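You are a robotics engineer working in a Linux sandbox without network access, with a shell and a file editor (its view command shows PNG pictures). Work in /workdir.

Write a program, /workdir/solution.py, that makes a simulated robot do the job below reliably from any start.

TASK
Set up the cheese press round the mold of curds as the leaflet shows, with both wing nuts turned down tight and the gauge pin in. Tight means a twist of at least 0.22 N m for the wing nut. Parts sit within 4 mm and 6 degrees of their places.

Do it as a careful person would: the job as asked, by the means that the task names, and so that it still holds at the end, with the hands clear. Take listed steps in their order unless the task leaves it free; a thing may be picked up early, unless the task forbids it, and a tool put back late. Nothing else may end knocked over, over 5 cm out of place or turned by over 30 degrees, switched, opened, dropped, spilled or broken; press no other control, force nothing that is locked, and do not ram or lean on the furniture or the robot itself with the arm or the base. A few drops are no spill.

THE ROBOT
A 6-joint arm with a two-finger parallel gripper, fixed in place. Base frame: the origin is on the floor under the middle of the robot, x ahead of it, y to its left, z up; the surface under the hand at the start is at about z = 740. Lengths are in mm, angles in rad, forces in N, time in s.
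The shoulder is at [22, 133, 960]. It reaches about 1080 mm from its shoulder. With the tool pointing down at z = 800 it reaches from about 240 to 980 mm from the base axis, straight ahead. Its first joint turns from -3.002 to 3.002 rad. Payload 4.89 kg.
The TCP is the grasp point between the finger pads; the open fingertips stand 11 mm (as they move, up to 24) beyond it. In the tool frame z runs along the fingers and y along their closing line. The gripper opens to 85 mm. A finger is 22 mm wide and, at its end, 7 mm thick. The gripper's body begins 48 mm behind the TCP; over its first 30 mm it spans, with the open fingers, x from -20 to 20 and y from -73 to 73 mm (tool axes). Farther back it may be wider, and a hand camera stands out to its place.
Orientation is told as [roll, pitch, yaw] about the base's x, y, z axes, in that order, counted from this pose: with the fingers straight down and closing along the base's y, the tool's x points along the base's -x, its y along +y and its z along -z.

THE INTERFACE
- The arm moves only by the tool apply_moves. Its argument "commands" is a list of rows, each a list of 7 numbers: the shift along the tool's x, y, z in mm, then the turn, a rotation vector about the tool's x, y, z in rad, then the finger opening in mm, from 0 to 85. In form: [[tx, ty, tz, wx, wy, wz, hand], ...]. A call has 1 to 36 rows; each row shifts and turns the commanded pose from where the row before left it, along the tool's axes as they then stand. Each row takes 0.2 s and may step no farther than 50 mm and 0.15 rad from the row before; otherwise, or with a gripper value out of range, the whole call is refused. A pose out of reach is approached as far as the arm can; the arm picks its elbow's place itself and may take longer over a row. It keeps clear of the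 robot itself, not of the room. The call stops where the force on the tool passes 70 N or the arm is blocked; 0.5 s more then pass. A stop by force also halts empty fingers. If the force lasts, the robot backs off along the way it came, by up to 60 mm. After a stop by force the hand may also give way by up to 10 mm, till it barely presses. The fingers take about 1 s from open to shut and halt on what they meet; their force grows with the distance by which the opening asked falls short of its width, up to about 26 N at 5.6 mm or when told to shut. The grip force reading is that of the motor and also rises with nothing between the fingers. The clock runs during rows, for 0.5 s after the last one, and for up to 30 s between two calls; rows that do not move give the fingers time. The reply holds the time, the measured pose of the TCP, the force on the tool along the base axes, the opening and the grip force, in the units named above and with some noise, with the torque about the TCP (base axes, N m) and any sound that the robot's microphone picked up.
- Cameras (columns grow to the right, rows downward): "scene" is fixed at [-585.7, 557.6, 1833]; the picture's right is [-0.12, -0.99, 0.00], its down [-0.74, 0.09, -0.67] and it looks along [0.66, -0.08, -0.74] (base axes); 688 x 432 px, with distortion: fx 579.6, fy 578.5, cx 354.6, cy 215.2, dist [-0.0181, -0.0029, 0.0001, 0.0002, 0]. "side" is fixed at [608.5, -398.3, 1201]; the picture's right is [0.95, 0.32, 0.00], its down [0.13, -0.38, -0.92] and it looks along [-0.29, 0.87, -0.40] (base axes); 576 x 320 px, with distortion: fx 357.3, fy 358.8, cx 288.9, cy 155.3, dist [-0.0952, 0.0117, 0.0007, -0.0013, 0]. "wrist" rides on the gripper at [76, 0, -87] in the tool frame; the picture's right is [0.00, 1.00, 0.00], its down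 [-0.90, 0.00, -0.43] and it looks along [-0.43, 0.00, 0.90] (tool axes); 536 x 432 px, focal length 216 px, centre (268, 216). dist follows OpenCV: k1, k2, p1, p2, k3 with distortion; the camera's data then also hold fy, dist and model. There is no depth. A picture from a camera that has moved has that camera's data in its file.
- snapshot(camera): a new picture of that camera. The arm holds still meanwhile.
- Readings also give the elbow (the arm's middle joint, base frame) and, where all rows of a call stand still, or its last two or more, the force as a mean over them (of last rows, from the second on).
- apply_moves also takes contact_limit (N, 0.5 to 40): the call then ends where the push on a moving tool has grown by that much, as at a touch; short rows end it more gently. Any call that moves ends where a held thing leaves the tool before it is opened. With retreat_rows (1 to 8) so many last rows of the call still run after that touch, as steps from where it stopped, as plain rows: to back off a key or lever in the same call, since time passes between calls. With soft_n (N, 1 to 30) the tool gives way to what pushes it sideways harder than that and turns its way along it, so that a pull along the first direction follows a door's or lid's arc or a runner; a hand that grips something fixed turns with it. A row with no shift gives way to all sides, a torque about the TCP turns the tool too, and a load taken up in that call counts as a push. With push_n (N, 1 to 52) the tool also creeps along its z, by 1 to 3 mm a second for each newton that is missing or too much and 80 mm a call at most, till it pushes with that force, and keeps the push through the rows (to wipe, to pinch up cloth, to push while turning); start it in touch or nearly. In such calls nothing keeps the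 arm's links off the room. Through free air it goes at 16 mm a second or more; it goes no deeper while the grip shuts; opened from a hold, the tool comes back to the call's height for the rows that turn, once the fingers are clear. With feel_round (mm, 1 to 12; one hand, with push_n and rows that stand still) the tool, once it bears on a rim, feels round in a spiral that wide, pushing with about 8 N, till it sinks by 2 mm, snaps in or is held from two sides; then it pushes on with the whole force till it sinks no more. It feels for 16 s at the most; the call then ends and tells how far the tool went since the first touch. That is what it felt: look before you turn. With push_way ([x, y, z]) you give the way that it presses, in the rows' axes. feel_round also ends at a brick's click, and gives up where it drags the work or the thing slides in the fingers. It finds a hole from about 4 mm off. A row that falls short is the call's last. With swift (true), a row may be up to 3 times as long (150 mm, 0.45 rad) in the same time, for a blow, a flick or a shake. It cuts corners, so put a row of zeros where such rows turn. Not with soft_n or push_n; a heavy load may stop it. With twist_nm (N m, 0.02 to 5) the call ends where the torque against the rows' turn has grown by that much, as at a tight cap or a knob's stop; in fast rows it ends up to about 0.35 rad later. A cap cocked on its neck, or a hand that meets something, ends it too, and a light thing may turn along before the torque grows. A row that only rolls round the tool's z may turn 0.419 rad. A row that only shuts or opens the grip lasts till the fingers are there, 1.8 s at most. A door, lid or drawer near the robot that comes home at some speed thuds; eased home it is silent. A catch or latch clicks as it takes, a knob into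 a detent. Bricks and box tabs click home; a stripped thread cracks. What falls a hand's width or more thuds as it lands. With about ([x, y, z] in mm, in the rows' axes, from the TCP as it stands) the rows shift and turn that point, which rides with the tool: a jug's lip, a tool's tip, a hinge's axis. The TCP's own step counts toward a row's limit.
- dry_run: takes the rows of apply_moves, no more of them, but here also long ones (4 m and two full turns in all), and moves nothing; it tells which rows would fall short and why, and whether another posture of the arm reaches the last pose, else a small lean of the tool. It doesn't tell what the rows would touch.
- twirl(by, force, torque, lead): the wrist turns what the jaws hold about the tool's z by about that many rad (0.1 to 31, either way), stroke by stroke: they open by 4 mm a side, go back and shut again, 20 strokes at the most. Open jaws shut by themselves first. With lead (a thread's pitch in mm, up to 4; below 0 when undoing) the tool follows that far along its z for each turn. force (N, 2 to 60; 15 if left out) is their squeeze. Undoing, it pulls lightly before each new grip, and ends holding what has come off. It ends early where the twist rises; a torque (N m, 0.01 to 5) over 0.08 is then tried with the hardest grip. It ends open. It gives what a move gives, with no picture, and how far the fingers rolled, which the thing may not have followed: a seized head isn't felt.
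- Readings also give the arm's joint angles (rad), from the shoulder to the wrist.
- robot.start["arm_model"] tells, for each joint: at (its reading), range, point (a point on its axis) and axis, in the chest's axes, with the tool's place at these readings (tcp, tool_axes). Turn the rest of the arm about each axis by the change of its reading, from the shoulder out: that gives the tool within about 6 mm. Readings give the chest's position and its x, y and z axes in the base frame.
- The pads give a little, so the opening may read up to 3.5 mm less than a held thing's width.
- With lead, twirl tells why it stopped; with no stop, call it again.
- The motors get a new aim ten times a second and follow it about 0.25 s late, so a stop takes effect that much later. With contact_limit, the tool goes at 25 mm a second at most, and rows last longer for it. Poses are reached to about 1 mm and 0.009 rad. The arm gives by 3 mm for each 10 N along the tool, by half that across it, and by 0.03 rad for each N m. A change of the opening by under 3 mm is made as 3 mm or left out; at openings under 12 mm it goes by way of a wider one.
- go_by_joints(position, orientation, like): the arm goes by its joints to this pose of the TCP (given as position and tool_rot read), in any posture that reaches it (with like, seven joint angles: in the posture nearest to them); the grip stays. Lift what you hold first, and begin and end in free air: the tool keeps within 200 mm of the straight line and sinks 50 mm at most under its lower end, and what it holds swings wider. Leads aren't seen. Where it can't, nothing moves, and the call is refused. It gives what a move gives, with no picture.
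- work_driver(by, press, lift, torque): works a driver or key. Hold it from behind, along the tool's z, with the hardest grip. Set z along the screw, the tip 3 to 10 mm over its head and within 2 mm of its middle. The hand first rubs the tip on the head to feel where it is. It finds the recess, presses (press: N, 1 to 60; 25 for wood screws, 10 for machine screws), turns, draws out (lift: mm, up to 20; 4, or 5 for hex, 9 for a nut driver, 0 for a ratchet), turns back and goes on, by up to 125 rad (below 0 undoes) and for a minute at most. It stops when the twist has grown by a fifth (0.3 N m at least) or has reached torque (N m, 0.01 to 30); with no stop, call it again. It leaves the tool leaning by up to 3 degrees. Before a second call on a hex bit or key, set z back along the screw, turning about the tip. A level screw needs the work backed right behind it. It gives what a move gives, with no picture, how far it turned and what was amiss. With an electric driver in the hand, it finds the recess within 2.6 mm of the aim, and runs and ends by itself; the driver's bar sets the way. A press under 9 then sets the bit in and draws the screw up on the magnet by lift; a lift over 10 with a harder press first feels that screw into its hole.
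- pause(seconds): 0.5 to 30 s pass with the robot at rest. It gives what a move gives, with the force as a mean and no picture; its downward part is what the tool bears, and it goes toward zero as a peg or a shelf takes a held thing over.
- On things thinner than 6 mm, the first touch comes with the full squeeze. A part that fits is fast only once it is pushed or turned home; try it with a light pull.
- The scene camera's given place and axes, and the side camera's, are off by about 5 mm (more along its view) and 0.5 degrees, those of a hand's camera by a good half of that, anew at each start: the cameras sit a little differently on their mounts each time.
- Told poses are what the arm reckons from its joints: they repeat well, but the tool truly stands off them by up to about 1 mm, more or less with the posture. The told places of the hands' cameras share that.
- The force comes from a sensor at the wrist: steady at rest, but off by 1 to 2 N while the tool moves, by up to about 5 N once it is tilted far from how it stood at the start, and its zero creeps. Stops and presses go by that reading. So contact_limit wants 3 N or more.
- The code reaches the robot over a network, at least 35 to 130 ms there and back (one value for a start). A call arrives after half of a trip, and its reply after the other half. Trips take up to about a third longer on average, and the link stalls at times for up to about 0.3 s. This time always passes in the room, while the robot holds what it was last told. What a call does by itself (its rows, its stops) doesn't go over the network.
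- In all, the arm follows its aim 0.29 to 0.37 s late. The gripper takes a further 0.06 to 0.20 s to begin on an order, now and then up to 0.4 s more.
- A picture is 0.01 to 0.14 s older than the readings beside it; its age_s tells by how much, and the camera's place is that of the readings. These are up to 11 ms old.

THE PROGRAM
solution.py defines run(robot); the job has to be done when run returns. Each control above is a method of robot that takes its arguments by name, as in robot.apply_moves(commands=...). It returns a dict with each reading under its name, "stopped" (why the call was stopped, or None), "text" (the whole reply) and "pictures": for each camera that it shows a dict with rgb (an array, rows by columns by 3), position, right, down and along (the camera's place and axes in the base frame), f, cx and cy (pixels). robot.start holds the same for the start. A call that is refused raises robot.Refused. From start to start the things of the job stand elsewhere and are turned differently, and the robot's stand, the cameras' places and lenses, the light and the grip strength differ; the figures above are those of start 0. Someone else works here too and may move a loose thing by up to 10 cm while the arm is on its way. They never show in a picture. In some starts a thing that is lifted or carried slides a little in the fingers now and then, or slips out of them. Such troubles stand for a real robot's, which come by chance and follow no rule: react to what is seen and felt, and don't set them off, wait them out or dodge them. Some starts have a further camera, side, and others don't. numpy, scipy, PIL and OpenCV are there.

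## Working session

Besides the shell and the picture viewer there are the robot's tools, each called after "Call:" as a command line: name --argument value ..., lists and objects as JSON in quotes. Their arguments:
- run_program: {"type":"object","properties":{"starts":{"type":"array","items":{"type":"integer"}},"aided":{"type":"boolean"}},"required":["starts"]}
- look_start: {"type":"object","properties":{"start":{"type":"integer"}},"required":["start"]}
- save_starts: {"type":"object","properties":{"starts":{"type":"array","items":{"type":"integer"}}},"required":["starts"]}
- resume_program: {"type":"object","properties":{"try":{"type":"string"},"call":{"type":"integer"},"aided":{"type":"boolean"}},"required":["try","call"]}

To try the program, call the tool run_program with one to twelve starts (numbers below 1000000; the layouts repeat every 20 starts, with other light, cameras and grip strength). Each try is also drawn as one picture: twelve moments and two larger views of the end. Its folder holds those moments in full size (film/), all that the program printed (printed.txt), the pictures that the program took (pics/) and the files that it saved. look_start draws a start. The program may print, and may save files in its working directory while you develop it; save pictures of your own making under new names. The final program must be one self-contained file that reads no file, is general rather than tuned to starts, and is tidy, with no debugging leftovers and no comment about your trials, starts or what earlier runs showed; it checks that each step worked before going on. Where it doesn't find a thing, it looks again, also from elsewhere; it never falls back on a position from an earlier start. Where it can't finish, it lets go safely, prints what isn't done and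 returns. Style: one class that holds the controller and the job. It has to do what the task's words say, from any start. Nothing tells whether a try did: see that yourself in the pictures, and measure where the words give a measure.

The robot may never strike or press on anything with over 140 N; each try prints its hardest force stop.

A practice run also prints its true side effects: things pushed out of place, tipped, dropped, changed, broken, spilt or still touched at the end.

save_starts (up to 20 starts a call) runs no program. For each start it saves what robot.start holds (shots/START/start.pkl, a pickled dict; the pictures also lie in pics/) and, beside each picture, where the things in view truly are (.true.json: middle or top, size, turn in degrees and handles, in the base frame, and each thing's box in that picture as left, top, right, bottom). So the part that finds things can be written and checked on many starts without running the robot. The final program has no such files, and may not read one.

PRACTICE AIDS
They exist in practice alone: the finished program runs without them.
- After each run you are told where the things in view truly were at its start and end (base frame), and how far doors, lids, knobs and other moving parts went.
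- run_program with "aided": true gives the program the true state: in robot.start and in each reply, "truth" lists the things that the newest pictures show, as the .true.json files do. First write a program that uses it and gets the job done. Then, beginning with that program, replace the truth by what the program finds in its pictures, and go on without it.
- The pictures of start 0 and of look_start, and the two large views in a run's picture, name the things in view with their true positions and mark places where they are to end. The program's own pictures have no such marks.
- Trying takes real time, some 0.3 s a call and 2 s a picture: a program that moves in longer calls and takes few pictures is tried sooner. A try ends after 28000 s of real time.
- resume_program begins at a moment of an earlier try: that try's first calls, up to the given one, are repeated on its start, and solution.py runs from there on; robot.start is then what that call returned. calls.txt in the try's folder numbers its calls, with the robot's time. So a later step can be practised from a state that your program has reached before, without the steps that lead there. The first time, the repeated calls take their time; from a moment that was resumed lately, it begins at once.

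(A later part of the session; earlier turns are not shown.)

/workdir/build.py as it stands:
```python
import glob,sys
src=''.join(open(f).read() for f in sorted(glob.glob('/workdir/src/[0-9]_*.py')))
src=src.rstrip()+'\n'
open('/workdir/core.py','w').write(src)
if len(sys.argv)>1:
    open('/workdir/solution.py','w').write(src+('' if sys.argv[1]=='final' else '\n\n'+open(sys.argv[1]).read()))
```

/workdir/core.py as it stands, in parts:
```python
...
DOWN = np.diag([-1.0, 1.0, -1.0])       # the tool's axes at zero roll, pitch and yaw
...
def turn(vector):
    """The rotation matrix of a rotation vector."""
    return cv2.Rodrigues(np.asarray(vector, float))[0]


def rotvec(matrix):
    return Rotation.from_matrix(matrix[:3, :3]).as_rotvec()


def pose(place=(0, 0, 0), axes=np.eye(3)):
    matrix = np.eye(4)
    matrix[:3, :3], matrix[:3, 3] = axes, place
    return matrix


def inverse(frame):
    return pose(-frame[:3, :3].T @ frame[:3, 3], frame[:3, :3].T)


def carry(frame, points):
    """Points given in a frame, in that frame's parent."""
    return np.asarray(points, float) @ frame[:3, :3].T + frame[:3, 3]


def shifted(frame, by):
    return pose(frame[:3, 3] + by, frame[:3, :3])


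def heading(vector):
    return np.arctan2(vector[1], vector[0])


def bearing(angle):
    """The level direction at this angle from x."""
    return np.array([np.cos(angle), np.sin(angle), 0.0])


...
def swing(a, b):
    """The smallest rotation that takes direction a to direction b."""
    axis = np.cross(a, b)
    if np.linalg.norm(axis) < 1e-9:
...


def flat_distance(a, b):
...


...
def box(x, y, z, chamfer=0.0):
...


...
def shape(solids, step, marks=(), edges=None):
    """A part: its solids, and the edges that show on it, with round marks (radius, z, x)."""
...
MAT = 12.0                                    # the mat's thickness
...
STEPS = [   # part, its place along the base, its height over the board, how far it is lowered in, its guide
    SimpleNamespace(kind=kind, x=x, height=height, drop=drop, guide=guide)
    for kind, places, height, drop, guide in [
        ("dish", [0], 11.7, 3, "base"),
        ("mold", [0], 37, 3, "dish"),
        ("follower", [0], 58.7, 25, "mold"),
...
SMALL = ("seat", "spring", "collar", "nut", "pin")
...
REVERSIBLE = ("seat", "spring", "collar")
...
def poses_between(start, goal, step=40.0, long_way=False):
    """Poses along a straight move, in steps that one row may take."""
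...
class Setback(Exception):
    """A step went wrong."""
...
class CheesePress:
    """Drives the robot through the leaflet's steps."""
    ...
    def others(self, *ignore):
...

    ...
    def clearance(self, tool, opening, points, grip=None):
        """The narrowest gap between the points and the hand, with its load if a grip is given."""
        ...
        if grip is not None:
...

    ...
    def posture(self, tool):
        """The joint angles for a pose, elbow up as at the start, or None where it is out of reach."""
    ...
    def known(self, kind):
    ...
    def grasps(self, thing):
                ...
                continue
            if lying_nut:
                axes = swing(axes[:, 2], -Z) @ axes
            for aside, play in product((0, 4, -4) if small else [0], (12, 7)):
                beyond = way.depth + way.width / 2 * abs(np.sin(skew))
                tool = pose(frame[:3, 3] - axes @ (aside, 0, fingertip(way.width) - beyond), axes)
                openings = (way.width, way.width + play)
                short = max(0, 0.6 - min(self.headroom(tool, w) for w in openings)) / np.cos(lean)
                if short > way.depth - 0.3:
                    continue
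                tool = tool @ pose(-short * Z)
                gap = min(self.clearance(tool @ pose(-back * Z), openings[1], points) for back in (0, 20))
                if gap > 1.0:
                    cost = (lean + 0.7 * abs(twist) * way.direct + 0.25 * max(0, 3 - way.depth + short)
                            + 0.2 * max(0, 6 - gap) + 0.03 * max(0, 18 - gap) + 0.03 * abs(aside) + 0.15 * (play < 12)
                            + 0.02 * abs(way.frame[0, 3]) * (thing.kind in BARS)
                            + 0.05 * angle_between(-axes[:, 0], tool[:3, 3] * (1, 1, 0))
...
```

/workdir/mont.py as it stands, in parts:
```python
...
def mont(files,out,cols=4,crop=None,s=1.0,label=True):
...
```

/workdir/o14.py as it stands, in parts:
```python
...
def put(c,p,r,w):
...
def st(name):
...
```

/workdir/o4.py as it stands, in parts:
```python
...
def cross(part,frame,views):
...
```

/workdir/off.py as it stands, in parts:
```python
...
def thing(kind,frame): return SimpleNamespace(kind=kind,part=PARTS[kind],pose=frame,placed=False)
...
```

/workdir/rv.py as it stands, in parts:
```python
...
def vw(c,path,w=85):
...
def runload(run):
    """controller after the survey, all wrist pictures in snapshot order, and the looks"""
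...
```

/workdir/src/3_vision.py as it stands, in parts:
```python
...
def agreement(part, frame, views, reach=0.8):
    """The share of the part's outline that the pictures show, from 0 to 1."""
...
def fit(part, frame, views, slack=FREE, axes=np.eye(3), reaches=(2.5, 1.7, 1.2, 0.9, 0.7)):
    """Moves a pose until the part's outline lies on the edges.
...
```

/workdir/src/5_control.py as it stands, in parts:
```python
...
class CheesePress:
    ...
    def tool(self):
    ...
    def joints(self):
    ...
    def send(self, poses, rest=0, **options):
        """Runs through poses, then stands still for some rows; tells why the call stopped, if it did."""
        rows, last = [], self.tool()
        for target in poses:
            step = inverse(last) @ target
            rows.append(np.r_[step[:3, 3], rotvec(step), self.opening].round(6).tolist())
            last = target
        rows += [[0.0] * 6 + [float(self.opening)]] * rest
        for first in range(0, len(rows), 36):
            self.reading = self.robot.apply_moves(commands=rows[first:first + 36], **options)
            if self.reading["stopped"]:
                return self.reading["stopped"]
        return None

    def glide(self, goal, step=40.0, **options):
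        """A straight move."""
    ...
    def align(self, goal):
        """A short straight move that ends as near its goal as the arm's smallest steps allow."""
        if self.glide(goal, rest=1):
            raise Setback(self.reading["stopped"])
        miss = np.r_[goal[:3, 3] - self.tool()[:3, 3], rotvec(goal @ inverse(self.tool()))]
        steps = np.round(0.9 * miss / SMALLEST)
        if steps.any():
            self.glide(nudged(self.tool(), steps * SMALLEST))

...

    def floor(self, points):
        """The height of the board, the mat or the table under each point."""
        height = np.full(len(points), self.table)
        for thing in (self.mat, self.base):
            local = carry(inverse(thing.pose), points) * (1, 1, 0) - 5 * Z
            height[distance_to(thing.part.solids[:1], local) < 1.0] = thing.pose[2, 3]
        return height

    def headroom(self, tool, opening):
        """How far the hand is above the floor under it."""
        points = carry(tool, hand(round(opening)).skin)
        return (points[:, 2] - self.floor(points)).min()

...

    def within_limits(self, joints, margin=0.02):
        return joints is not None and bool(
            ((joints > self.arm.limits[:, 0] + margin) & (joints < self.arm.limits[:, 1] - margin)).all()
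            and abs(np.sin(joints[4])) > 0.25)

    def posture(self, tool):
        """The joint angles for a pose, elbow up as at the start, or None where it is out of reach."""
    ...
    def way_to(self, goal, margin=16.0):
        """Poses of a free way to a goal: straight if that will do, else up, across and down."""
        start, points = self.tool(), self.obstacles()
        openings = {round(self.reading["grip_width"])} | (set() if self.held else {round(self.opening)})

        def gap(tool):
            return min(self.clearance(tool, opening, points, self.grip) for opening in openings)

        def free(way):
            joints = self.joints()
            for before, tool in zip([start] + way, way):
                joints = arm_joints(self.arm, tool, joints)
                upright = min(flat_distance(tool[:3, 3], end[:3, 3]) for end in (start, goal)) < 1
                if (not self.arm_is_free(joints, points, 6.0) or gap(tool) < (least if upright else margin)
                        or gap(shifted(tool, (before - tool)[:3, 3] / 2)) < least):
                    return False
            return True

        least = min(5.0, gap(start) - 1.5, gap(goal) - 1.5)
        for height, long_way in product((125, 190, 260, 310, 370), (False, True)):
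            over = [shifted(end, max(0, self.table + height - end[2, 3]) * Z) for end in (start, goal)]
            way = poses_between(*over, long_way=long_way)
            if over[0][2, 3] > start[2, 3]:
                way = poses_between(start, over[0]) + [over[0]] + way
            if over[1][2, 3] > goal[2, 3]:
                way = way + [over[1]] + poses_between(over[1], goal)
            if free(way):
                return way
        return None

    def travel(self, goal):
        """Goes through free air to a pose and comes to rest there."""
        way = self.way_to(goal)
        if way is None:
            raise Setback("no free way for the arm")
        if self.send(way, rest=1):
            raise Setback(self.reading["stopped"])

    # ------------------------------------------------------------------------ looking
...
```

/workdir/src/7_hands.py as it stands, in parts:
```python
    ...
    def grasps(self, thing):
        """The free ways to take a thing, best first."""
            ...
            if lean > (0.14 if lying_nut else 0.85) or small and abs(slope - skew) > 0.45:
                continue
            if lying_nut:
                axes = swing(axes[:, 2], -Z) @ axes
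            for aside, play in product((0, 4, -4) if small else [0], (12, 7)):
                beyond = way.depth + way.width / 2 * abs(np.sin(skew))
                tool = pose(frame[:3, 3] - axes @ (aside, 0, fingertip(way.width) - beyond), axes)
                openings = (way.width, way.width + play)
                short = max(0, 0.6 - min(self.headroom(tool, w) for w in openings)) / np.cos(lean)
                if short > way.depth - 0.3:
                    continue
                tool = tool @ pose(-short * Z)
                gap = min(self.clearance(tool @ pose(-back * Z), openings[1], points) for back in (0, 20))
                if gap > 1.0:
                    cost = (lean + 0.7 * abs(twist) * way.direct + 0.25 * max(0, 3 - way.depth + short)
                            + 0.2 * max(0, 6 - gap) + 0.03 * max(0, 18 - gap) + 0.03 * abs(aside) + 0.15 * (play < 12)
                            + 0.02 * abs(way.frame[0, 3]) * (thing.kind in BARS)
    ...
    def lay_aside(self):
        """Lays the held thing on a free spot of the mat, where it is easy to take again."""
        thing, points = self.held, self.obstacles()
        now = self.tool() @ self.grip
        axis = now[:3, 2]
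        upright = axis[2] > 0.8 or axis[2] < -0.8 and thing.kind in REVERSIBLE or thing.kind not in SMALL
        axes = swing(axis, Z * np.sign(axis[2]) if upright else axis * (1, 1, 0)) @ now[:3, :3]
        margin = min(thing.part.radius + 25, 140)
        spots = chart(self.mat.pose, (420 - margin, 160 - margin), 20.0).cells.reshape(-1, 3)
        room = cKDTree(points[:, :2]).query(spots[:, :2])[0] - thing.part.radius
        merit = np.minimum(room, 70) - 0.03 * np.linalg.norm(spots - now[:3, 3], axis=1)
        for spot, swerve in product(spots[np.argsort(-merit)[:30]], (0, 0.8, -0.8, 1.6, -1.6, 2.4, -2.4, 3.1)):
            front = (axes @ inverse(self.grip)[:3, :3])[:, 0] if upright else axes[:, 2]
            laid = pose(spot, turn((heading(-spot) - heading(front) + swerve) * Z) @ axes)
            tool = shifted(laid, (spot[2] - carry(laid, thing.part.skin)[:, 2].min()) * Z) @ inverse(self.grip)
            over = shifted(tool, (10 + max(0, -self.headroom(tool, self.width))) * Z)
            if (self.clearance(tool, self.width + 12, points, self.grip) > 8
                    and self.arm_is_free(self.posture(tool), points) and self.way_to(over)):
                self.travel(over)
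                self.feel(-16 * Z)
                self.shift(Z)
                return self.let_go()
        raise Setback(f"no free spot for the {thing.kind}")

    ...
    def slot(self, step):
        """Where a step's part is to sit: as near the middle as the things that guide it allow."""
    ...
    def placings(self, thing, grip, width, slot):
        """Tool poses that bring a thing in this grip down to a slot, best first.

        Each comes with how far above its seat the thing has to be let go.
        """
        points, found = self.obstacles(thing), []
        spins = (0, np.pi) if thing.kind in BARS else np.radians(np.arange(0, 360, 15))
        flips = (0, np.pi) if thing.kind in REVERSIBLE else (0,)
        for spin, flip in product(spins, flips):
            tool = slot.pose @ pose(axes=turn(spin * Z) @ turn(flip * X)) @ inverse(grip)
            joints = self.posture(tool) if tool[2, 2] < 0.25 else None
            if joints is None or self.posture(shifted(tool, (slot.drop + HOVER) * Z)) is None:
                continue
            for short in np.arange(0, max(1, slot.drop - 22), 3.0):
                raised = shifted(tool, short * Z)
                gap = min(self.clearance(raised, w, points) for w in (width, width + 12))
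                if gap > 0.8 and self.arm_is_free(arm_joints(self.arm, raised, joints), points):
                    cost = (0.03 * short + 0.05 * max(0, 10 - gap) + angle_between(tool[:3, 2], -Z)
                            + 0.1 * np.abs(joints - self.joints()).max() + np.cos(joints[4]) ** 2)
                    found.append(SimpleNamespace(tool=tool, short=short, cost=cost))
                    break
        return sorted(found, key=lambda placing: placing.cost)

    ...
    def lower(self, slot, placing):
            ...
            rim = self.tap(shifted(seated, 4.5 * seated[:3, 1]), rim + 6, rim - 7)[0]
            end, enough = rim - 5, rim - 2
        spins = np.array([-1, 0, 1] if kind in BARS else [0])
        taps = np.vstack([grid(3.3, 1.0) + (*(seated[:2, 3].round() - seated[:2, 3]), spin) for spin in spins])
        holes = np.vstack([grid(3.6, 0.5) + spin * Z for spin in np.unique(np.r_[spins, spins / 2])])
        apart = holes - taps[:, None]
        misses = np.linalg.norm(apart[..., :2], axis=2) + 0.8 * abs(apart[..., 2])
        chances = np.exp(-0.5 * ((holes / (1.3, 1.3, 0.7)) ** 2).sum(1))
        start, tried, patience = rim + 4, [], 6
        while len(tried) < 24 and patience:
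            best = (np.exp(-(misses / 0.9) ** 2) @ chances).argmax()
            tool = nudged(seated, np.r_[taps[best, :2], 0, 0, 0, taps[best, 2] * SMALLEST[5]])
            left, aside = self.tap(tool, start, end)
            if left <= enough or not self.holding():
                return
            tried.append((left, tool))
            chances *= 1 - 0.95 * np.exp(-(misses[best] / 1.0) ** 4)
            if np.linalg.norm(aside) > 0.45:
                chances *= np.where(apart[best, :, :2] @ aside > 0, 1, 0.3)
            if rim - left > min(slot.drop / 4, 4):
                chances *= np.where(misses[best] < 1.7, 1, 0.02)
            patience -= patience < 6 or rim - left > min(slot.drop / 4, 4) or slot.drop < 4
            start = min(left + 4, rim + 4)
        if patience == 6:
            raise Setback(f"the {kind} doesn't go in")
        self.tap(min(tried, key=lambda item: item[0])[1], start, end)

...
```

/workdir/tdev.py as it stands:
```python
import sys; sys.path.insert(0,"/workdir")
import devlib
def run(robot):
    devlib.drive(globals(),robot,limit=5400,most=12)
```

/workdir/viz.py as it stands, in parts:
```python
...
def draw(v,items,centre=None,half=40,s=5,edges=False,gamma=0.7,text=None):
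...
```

```bash
cd /workdir && python3 - <<'E'
def sub(p,*pairs):
    s=open(p).read()
    for a,b in pairs:
        assert s.count(a)==1,(p,a,s.count(a)); s=s.replace(a,b)
    open(p,'w').write(s)
sub('src/5_control.py',
("""            if self.reading["stopped"]:
                return self.reading["stopped"]
        return None
""","""            stop = self.reading["stopped"] or next((key for key in self.reading if "out of reach" in key), None)
            if stop:
                return stop
        return None

    def follow(self, poses):
        \"\"\"Runs through poses in free air and comes to rest.\"\"\"
        stop = self.send(poses, rest=1)
        if stop:
            raise Setback(stop)
"""),
("""        if self.glide(goal, rest=1):
            raise Setback(self.reading["stopped"])
""","""        self.follow(poses_between(self.tool(), goal))
"""),
("""        if self.send(way, rest=1):
            raise Setback(self.reading["stopped"])
""","""        self.follow(way)
"""),
('''    def floor(self, points):
        """The height of the board, the mat or the table under each point."""''','''    def floor(self, points, margin=1.0):
        """The height of the board, the mat or the table under each point, or within a margin of it."""'''),
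("local) < 1.0] = thing.pose[2, 3]","local) < margin] = thing.pose[2, 3]"),
("def headroom(self, tool, opening):","def headroom(self, tool, opening, margin=0.5):"),
("self.floor(points)).min()","self.floor(points, margin)).min()"),
("""    def within_limits(self, joints, margin=0.02):
        return joints is not None and bool(
            ((joints > self.arm.limits[:, 0] + margin) & (joints < self.arm.limits[:, 1] - margin)).all()
            and abs(np.sin(joints[4])) > 0.25)
""","""    def within_limits(self, joints, margin=0.02):
        \"\"\"Also keeps the wrist from lining up, and the elbow from folding it into the robot's body.\"\"\"
        return joints is not None and bool(
            ((joints > self.arm.limits[:, 0] + margin) & (joints < self.arm.limits[:, 1] - margin)).all()
            and abs(np.sin(joints[4])) > 0.25 and joints[2] < 2.72 - 2 * margin)
"""),
("""        for height, long_way in product((125, 190, 260, 310, 370), (False, True)):
            over = [shifted(end, max(0, self.table + height - end[2, 3]) * Z) for end in (start, goal)]
""","""        for slant, height, long_way in product((0, 0.7), (125, 190, 260, 310, 370), (False, True)):
            over = [shifted(end, max(0, self.table + height - end[2, 3])
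                            * (Z - slant * bearing(heading(end[:3, 3])) * (np.hypot(*end[:2, 3]) > 750)))
                    for end in (start, goal)]
"""),
('''"""Poses of a free way to a goal: straight if that will do, else up, across and down."""''',
 '''"""Poses of a free way to a goal: up, across and down, at the end of the arm's reach on a slant."""'''),
)
sub('src/7_hands.py',
("min(self.headroom(tool, w) for w in openings)","min(self.headroom(tool, w, 2.5) for w in openings)"),
("for short in np.arange(0, max(1, slot.drop - 22), 3.0):","for short in np.r_[0, 1.5, 3:slot.drop - 22:3]:"),
("""        axis = now[:3, 2]
        upright = axis[2] > 0.8 or axis[2] < -0.8 and thing.kind in REVERSIBLE or thing.kind not in SMALL
        axes = swing(axis, Z * np.sign(axis[2]) if upright else axis * (1, 1, 0)) @ now[:3, :3]
""","""        axis, rising = now[:3, 2], -self.grip[2, 2]
        upright = (abs(rising) if thing.kind in REVERSIBLE else rising) > 0.6 or thing.kind not in SMALL
        rest = Z * np.sign(rising) if upright else np.cross(Z, np.cross(axis, self.tool()[:3, 2] * -1))
        axes = swing(axis, rest) @ now[:3, :3]
"""),
("""start, tried, patience = rim + 4, [], 6""","""start, tried, patience = rim + 4, [], 5"""),
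("patience -= patience < 6 or","patience -= patience < 5 or"),
("if patience == 6:","if patience == 5:"),
)
E
grep -n "rest = Z" -B3 -A16 src/7_hands.py
```

```text
106-        now = self.tool() @ self.grip
107-        axis, rising = now[:3, 2], -self.grip[2, 2]
108-        upright = (abs(rising) if thing.kind in REVERSIBLE else rising) > 0.6 or thing.kind not in SMALL
109:        rest = Z * np.sign(rising) if upright else np.cross(Z, np.cross(axis, self.tool()[:3, 2] * -1))
110-        axes = swing(axis, rest) @ now[:3, :3]
111-        margin = min(thing.part.radius + 25, 140)
112-        spots = chart(self.mat.pose, (420 - margin, 160 - margin), 20.0).cells.reshape(-1, 3)
113-        room = cKDTree(points[:, :2]).query(spots[:, :2])[0] - thing.part.radius
114-        merit = np.minimum(room, 70) - 0.03 * np.linalg.norm(spots - now[:3, 3], axis=1)
115-        for spot, swerve in product(spots[np.argsort(-merit)[:30]], (0, 0.8, -0.8, 1.6, -1.6, 2.4, -2.4, 3.1)):
116-            front = (axes @ inverse(self.grip)[:3, :3])[:, 0] if upright else axes[:, 2]
117-            laid = pose(spot, turn((heading(-spot) - heading(front) + swerve) * Z) @ axes)
118-            tool = shifted(laid, (spot[2] - carry(laid, thing.part.skin)[:, 2].min()) * Z) @ inverse(self.grip)
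119-            over = shifted(tool, (10 + max(0, -self.headroom(tool, self.width))) * Z)
120-            if (self.clearance(tool, self.width + 12, points, self.grip) > 8
121-                    and self.arm_is_free(self.posture(tool), points) and self.way_to(over)):
122-                self.travel(over)
123-                self.feel(-16 * Z)
124-                self.shift(Z)
125-                return self.let_go()
```

```bash
cd /workdir && cat > sub.py <<'E'
def sub(p,*pairs):
    s=open(p).read()
    for a,b in pairs:
        assert s.count(a)==1,(p,a,s.count(a)); s=s.replace(a,b)
    open(p,'w').write(s)
E
python3 - <<'E'
from sub import sub
sub('src/7_hands.py',
("""        now = self.tool() @ self.grip
        axis, rising = now[:3, 2], -self.grip[2, 2]
        upright = (abs(rising) if thing.kind in REVERSIBLE else rising) > 0.6 or thing.kind not in SMALL
        rest = Z * np.sign(rising) if upright else np.cross(Z, np.cross(axis, self.tool()[:3, 2] * -1))
        axes = swing(axis, rest) @ now[:3, :3]
""","""        axes = DOWN @ self.grip[:3, :3]
        axis = axes[:, 2]
        upright = (abs(axis[2]) if thing.kind in REVERSIBLE else axis[2]) > 0.6 or thing.kind not in SMALL
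        tilt = rotvec(swing(axis, Z * np.sign(axis[2]) if upright else axis * (1, 1, 0) + 0.01 * X))
        axes = turn(tilt / max(1, np.linalg.norm(tilt))) @ axes
"""),
("np.linalg.norm(spots - now[:3, 3], axis=1)","np.linalg.norm(spots - self.tool()[:3, 3], axis=1)"),
)
E
python3 build.py tdev.py; python3 o14.py | head -2
cat > o15.py <<'E'
from o14 import *
import time
# grasps and placings for what is left in each checkpoint
for name in sys.argv[1:]:
    c=st(name); print('==',name,c.base.pose[:2,3])
    put(c,list(carry(c.base.pose,(250,-150,200))),[0,0,45],85)
    for kind in ('collar','nut','pin'):
        for t in c.known(kind):
            for step in [s for s in STEPS if s.kind==kind]:
                t0=time.time(); G=list(islice(c.grasps(t),40)); slot=c.slot(step); got=None
                for i,g in enumerate([g for g in G if g.direct][:12]):
                    P=c.placings(t,inverse(g.tool)@t.pose,g.width,slot)
                    if P: got=(i,round(g.cost,2),g.tool[:3,2].round(2),len(P),P[0].short,P[0].tool[:3,2].round(2),c.posture(P[0].tool).round(2)); break
                print(kind,'tilt %.0f'%np.degrees(np.arccos(np.clip(t.pose[2,2],-1,1))),step.x,len(G),got,'%.1fs'%(time.time()-t0))
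E
sed -i '1i import sys' o15.py; python3 o15.py 028_22_341 028_46_401 028_57_459 028_24_370
```

```text
16 [ 1.36  1.11  0.6   1.71  1.57 -0.06]
[ 401.17  625.19 1038.54] [0.88 0.52 1.18 1.7  1.57 0.58] False
== 028_22_341 [573.38 581.06]
collar tilt 0 95.0 40 (0, np.float64(0.0), array([ 0., -0., -1.]), 23, np.float64(0.0), array([-0.,  0., -1.]), array([ 0.55,  0.71,  1.06,  1.77,  1.57, -0.2 ])) 0.7s
collar tilt 0 -95.0 40 (0, np.float64(0.0), array([ 0., -0., -1.]), 23, np.float64(0.0), array([-0.,  0., -1.]), array([0.8 , 0.76, 0.97, 1.73, 1.57, 0.05])) 0.7s
collar tilt 0 95.0 40 (0, np.float64(0.01), array([ 0., -0., -1.]), 23, np.float64(0.0), array([-0.,  0., -1.]), array([ 0.55,  0.71,  1.06,  1.77,  1.57, -0.2 ])) 0.8s
collar tilt 0 -95.0 40 (0, np.float64(0.01), array([ 0., -0., -1.]), 23, np.float64(0.0), array([-0.,  0., -1.]), array([0.8 , 0.76, 0.97, 1.73, 1.57, 0.05])) 0.8s
nut tilt 90 95.0 40 None 0.3s
nut tilt 90 -95.0 40 None 0.3s
nut tilt 90 95.0 40 (0, np.float64(1.48), array([ 0., -0., -1.]), 7, np.float64(0.0), array([ 0.69,  0.73, -0.  ]), array([0.42, 0.91, 1.8 , 4.28, 1.18, 0.  ])) 0.7s
nut tilt 90 -95.0 40 (0, np.float64(1.48), array([ 0., -0., -1.]), 6, np.float64(0.0), array([ 0.69,  0.73, -0.  ]), array([0.79, 0.93, 1.73, 4.24, 1.55, 0.  ])) 0.7s
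pin tilt 0 0 40 (0, np.float64(0.0), array([-0., -0., -1.]), 22, np.float64(0.0), array([-0.,  0., -1.]), array([ 0.67,  0.71,  1.02,  1.73,  1.57, -0.08])) 0.8s
== 028_46_401 [431.19 529.75]
collar tilt 50 95.0 0 None 0.1s
collar tilt 50 -95.0 0 None 0.1s
collar tilt 0 95.0 40 (0, np.float64(0.0), array([-0., -0., -1.]), 22, np.float64(0.0), array([-0.,  0., -1.]), array([ 0.6 ,  0.39,  1.57,  1.96,  1.57, -0.18])) 0.7s
collar tilt 0 -95.0 40 (0, np.float64(0.0), array([-0., -0., -1.]), 22, np.float64(0.0), array([-0.,  0., -1.]), array([0.9 , 0.46, 1.46, 1.92, 1.57, 0.12])) 0.8s
nut tilt 90 95.0 40 None 0.3s
nut tilt 90 -95.0 40 None 0.3s
nut tilt 90 95.0 40 None 0.3s
nut tilt 90 -95.0 40 None 0.3s
pin tilt 0 0 40 (0, np.float64(0.0), array([-0., -0., -1.]), 23, np.float64(0.0), array([-0.,  0., -1.]), array([ 0.75,  0.4 ,  1.52,  1.92,  1.57, -0.56])) 0.8s
== 028_57_459 [413.35 583.89]
collar tilt 0 95.0 40 (0, np.float64(0.01), array([ 0., -0., -1.]), 22, np.float64(1.5), array([ 0.,  0., -1.]), array([ 0.68,  0.45,  1.48,  1.93,  1.57, -0.61])) 0.8s
collar tilt 0 -95.0 40 (0, np.float64(0.01), array([ 0., -0., -1.]), 23, np.float64(0.0), array([ 0.,  0., -1.]), array([0.97, 0.56, 1.31, 1.87, 1.57, 0.19])) 0.8s
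collar tilt 0 95.0 40 (0, np.float64(0.0), array([-0., -0., -1.]), 22, np.float64(1.5), array([ 0.,  0., -1.]), array([ 0.68,  0.45,  1.48,  1.93,  1.57, -0.61])) 0.9s
collar tilt 0 -95.0 40 (0, np.float64(0.0), array([-0., -0., -1.]), 23, np.float64(0.0), array([ 0.,  0., -1.]), array([0.97, 0.56, 1.31, 1.87, 1.57, 0.19])) 0.9s
nut tilt 141 95.0 0 None 0.0s
nut tilt 141 -95.0 0 None 0.0s
nut tilt 0 95.0 24 (0, np.float64(0.4), array([-0., -0., -1.]), 22, np.float64(0.0), array([ 0.,  0., -1.]), array([ 0.69,  0.43,  1.45,  1.88,  1.57, -0.88])) 0.3s
nut tilt 0 -95.0 24 (0, np.float64(0.4), array([-0., -0., -1.]), 23, np.float64(0.0), array([ 0.,  0., -1.]), array([ 0.97,  0.54,  1.28,  1.82,  1.57, -0.86])) 0.3s
pin tilt 0 0 40 (0, np.float64(0.0), array([ 0.,  0., -1.]), 23, np.float64(0.0), array([ 0.,  0., -1.]), array([ 0.83,  0.48,  1.4 ,  1.88,  1.57, -0.21])) 0.8s
== 028_24_370 [394.28 565.05]
collar tilt 0 95.0 40 (0, np.float64(0.05), array([-0.,  0., -1.]), 22, np.float64(0.0), array([ 0.,  0., -1.]), array([ 0.68,  0.39,  1.57,  1.96,  1.57, -0.1 ])) 0.8s
collar tilt 0 -95.0 40 (0, np.float64(0.05), array([-0.,  0., -1.]), 23, np.float64(0.0), array([ 0.,  0., -1.]), array([0.97, 0.5 , 1.41, 1.9 , 1.57, 0.19])) 0.8s
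collar tilt 0 95.0 40 (0, np.float64(0.01), array([-0.,  0., -1.]), 22, np.float64(0.0), array([ 0.,  0., -1.]), array([ 0.68,  0.39,  1.57,  1.96,  1.57, -0.1 ])) 0.8s
collar tilt 0 -95.0 40 (0, np.float64(0.01), array([-0.,  0., -1.]), 23, np.float64(0.0), array([ 0.,  0., -1.]), array([0.97, 0.5 , 1.41, 1.9 , 1.57, 0.19])) 0.8s
nut tilt 90 95.0 40 None 0.3s
nut tilt 90 -95.0 40 None 0.3s
nut tilt 90 95.0 40 None 0.3s
nut tilt 90 -95.0 40 None 0.3s
pin tilt 0 0 40 (0, np.float64(0.0), array([-0., -0., -1.]), 23, np.float64(0.0), array([ 0.,  0., -1.]), array([ 0.83,  0.42,  1.49,  1.91,  1.57, -0.21])) 0.8s
```

```bash
cd /workdir && cat > o16.py <<'E'
import sys
from o14 import *
for name in sys.argv[1:]:
    c=st(name); put(c,list(carry(c.base.pose,(250,-150,200))),[0,0,45],85)
    for t in c.known('nut')+c.known('collar'):
        if t.pose[2,2]>0.9: continue
        G=list(islice(c.grasps(t),60))
        print(name,t.kind,carry(inverse(c.mat.pose),t.pose[:3,3]),'axis',t.pose[:3,2],'x',t.pose[:3,0],'rel %.0f'%np.degrees(heading(t.pose[:3,2])-heading(t.pose[:3,3])))
        print('   ',[(round(float(g.cost),2),'cam%+d'%np.sign(g.tool[:3,0]@t.pose[:3,2]),round(float(c.posture(g.tool)[5]),1)) for g in G if g.direct][:14])
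E
python3 o16.py 028_22_341 028_46_401 028_57_459 028_24_370
```

```text
028_22_341 nut [274.91 -58.19   8.48] axis [ 0.5  -0.87  0.  ] x [ 0.84  0.48 -0.24] rel -85
    [(1.23, 'cam-1', 1.3), (1.24, 'cam+1', -1.8), (1.35, 'cam-1', 1.3), (1.35, 'cam-1', 1.3), (1.36, 'cam+1', -1.8)]
028_22_341 nut [195.53  60.14   8.37] axis [-0.62  0.79  0.  ] x [-0.79 -0.62 -0.06] rel 95
    [(1.48, 'cam-1', -1.8), (1.48, 'cam-1', -1.8), (1.63, 'cam-1', -1.8), (1.63, 'cam-1', -1.8), (2.09, 'cam-1', -1.8), (2.24, 'cam-1', -1.8)]
028_46_401 nut [366.64 -31.68   8.61] axis [-0.8  0.6  0. ] x [-0.56 -0.75  0.34] rel 124
    []
028_46_401 nut [ 414.46 -138.71    7.75] axis [-0.85 -0.52 -0.  ] x [ 0.52 -0.85  0.12] rel -159
    [(1.55, 'cam+1', -0.6), (1.67, 'cam-1', 2.5), (1.7, 'cam+1', -0.6), (1.82, 'cam-1', 2.5), (2.01, 'cam+1', -0.6), (2.13, 'cam-1', 2.5), (2.16, 'cam+1', -0.6), (2.28, 'cam-1', 2.5)]
028_46_401 collar [ 189.33 -164.95   -1.77] axis [-0.57 -0.52  0.64] x [ 0.76 -0.64  0.15] rel -169
    []
028_57_459 nut [432.34  54.2   -3.03] axis [ 0.58 -0.27 -0.77] x [ 0.38  0.92 -0.04] rel -46
    []
028_24_370 nut [313.01  39.43   8.34] axis [0.09 1.   0.  ] x [-0.95  0.08  0.3 ] rel 56
    []
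028_24_370 nut [ 417.69 -119.42    7.98] axis [-0.85 -0.53 -0.  ] x [ 0.51 -0.8   0.31] rel -163
    []
```

```bash
cd /workdir && cat > o17.py <<'E'
import sys,inspect,textwrap
from o14 import *
src=textwrap.dedent(inspect.getsource(CheesePress.grasps))
src=src.replace("            if short > way.depth - 0.3:","            if way.direct and not aside and play==12: print('  twist %.0f lean %.2f slope %.2f short %.1f'%(np.degrees(twist),lean,slope,short),'gap %.1f'%min(self.clearance(tool @ pose((-short-back) * Z), openings[1], points) for back in (0, 20)))\n            if short > way.depth - 0.3:")
exec(src); CheesePress.grasps=grasps
for name in sys.argv[1:]:
    c=st(name); put(c,list(carry(c.base.pose,(250,-150,200))),[0,0,45],85)
    for t in c.known('nut'):
        if t.pose[2,2]>0.9: continue
        print(name,carry(inverse(c.mat.pose),t.pose[:3,3]),sorted((round(flat_distance(o.pose[:3,3],t.pose[:3,3])),o.kind) for o in c.others(t))[:3]); G=list(c.grasps(t)); print(len(G))
E
python3 o17.py 028_22_341 028_46_401 028_57_459 028_24_370
```

```text
028_22_341 [274.91 -58.19   8.48] [(84, 'collar'), (108, 'pin'), (108, 'stand')]
  twist -90 lean 0.00 slope -0.25 short 3.2 gap 23.7
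  twist 90 lean 0.00 slope 0.25 short 3.2 gap 23.7
70
028_22_341 [195.53  60.14   8.37] [(87, 'seat'), (87, 'spring'), (142, 'nut')]
  twist -90 lean 0.00 slope -0.06 short 0.0 gap 8.1
  twist 90 lean 0.00 slope 0.06 short 0.0 gap -13.9
56
028_46_401 [366.64 -31.68   8.61] [(68, 'pin'), (68, 'stand'), (117, 'nut')]
  twist -90 lean 0.01 slope 0.34 short 4.8 gap -6.5
  twist 90 lean 0.01 slope -0.34 short 4.8 gap -6.5
52
028_46_401 [ 414.46 -138.71    7.75] [(56, 'pin'), (56, 'stand'), (117, 'nut')]
  twist -90 lean 0.00 slope 0.12 short 1.5 gap 3.7
  twist 90 lean 0.00 slope -0.12 short 1.5 gap 3.7
52
028_57_459 [432.34  54.2   -3.03] [(78, 'collar'), (164, 'pin'), (164, 'stand')]
  twist -135 lean 0.10 slope -0.04 short 13.1 gap 39.4
  twist 135 lean 0.10 slope 0.04 short 13.1 gap 39.4
0
028_24_370 [313.01  39.43   8.34] [(112, 'collar'), (144, 'collar'), (152, 'pin')]
  twist -90 lean 0.00 slope 0.31 short 4.6 gap 42.5
  twist 90 lean 0.00 slope -0.31 short 4.6 gap 60.0
80
028_24_370 [ 417.69 -119.42    7.98] [(46, 'pin'), (46, 'stand'), (56, 'collar')]
  twist -90 lean 0.00 slope 0.31 short 5.1 gap -14.2
  twist 90 lean 0.00 slope -0.31 short 5.1 gap -14.2
40
```

```bash
cd /workdir && cat > o18.py <<'E'
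import sys
from o14 import *
ims=[]
for run,ns in (('028_start46',(407,443)),('028_start57',(278,317))):
    c,files,looks=runload(run)
    for l in looks:
        if l['n'] in ns:
            vs=[vw(c,files[i]) for i in l['shots']]
            f=fit(c.mat.part,c.mat.pose,vs,(2,2,0.01,1e-5,1e-5,1e-3))
            p=l['place']; print(run,l['n'],carry(inverse(c.mat.pose),p),carry(inverse(f),p),agreement(c.mat.part,c.mat.pose,vs),agreement(c.mat.part,f,vs))
            fine=shape([box((-420, 420), (-160, 160), (-MAT, 0), 12)], 2.0)
            ims+=[draw(v,[(fine,c.mat.pose)],centre=p,half=40,s=5) for v in vs]
mont(ims,'pics/m1.png',3)
E
python3 o18.py
```

```text
028_start46 407 [ 189.33 -164.95   -1.77] [ 190.29 -165.85   -1.77] 0.4628289931833756 0.6744275170297545
028_start46 443 [ 189.87 -164.41   -2.04] [ 190.86 -165.46   -2.04] 0.4646355105978654 0.6947227636726141
028_start57 278 [ 205.06 -168.9     0.65] [ 206.12 -169.35    0.65] 0.6621712385125433 0.7729066036199316
028_start57 317 [ 204.3  -167.34    1.  ] [ 205.2  -167.74    1.  ] 0.6833675664835357 0.7514935267530269
```

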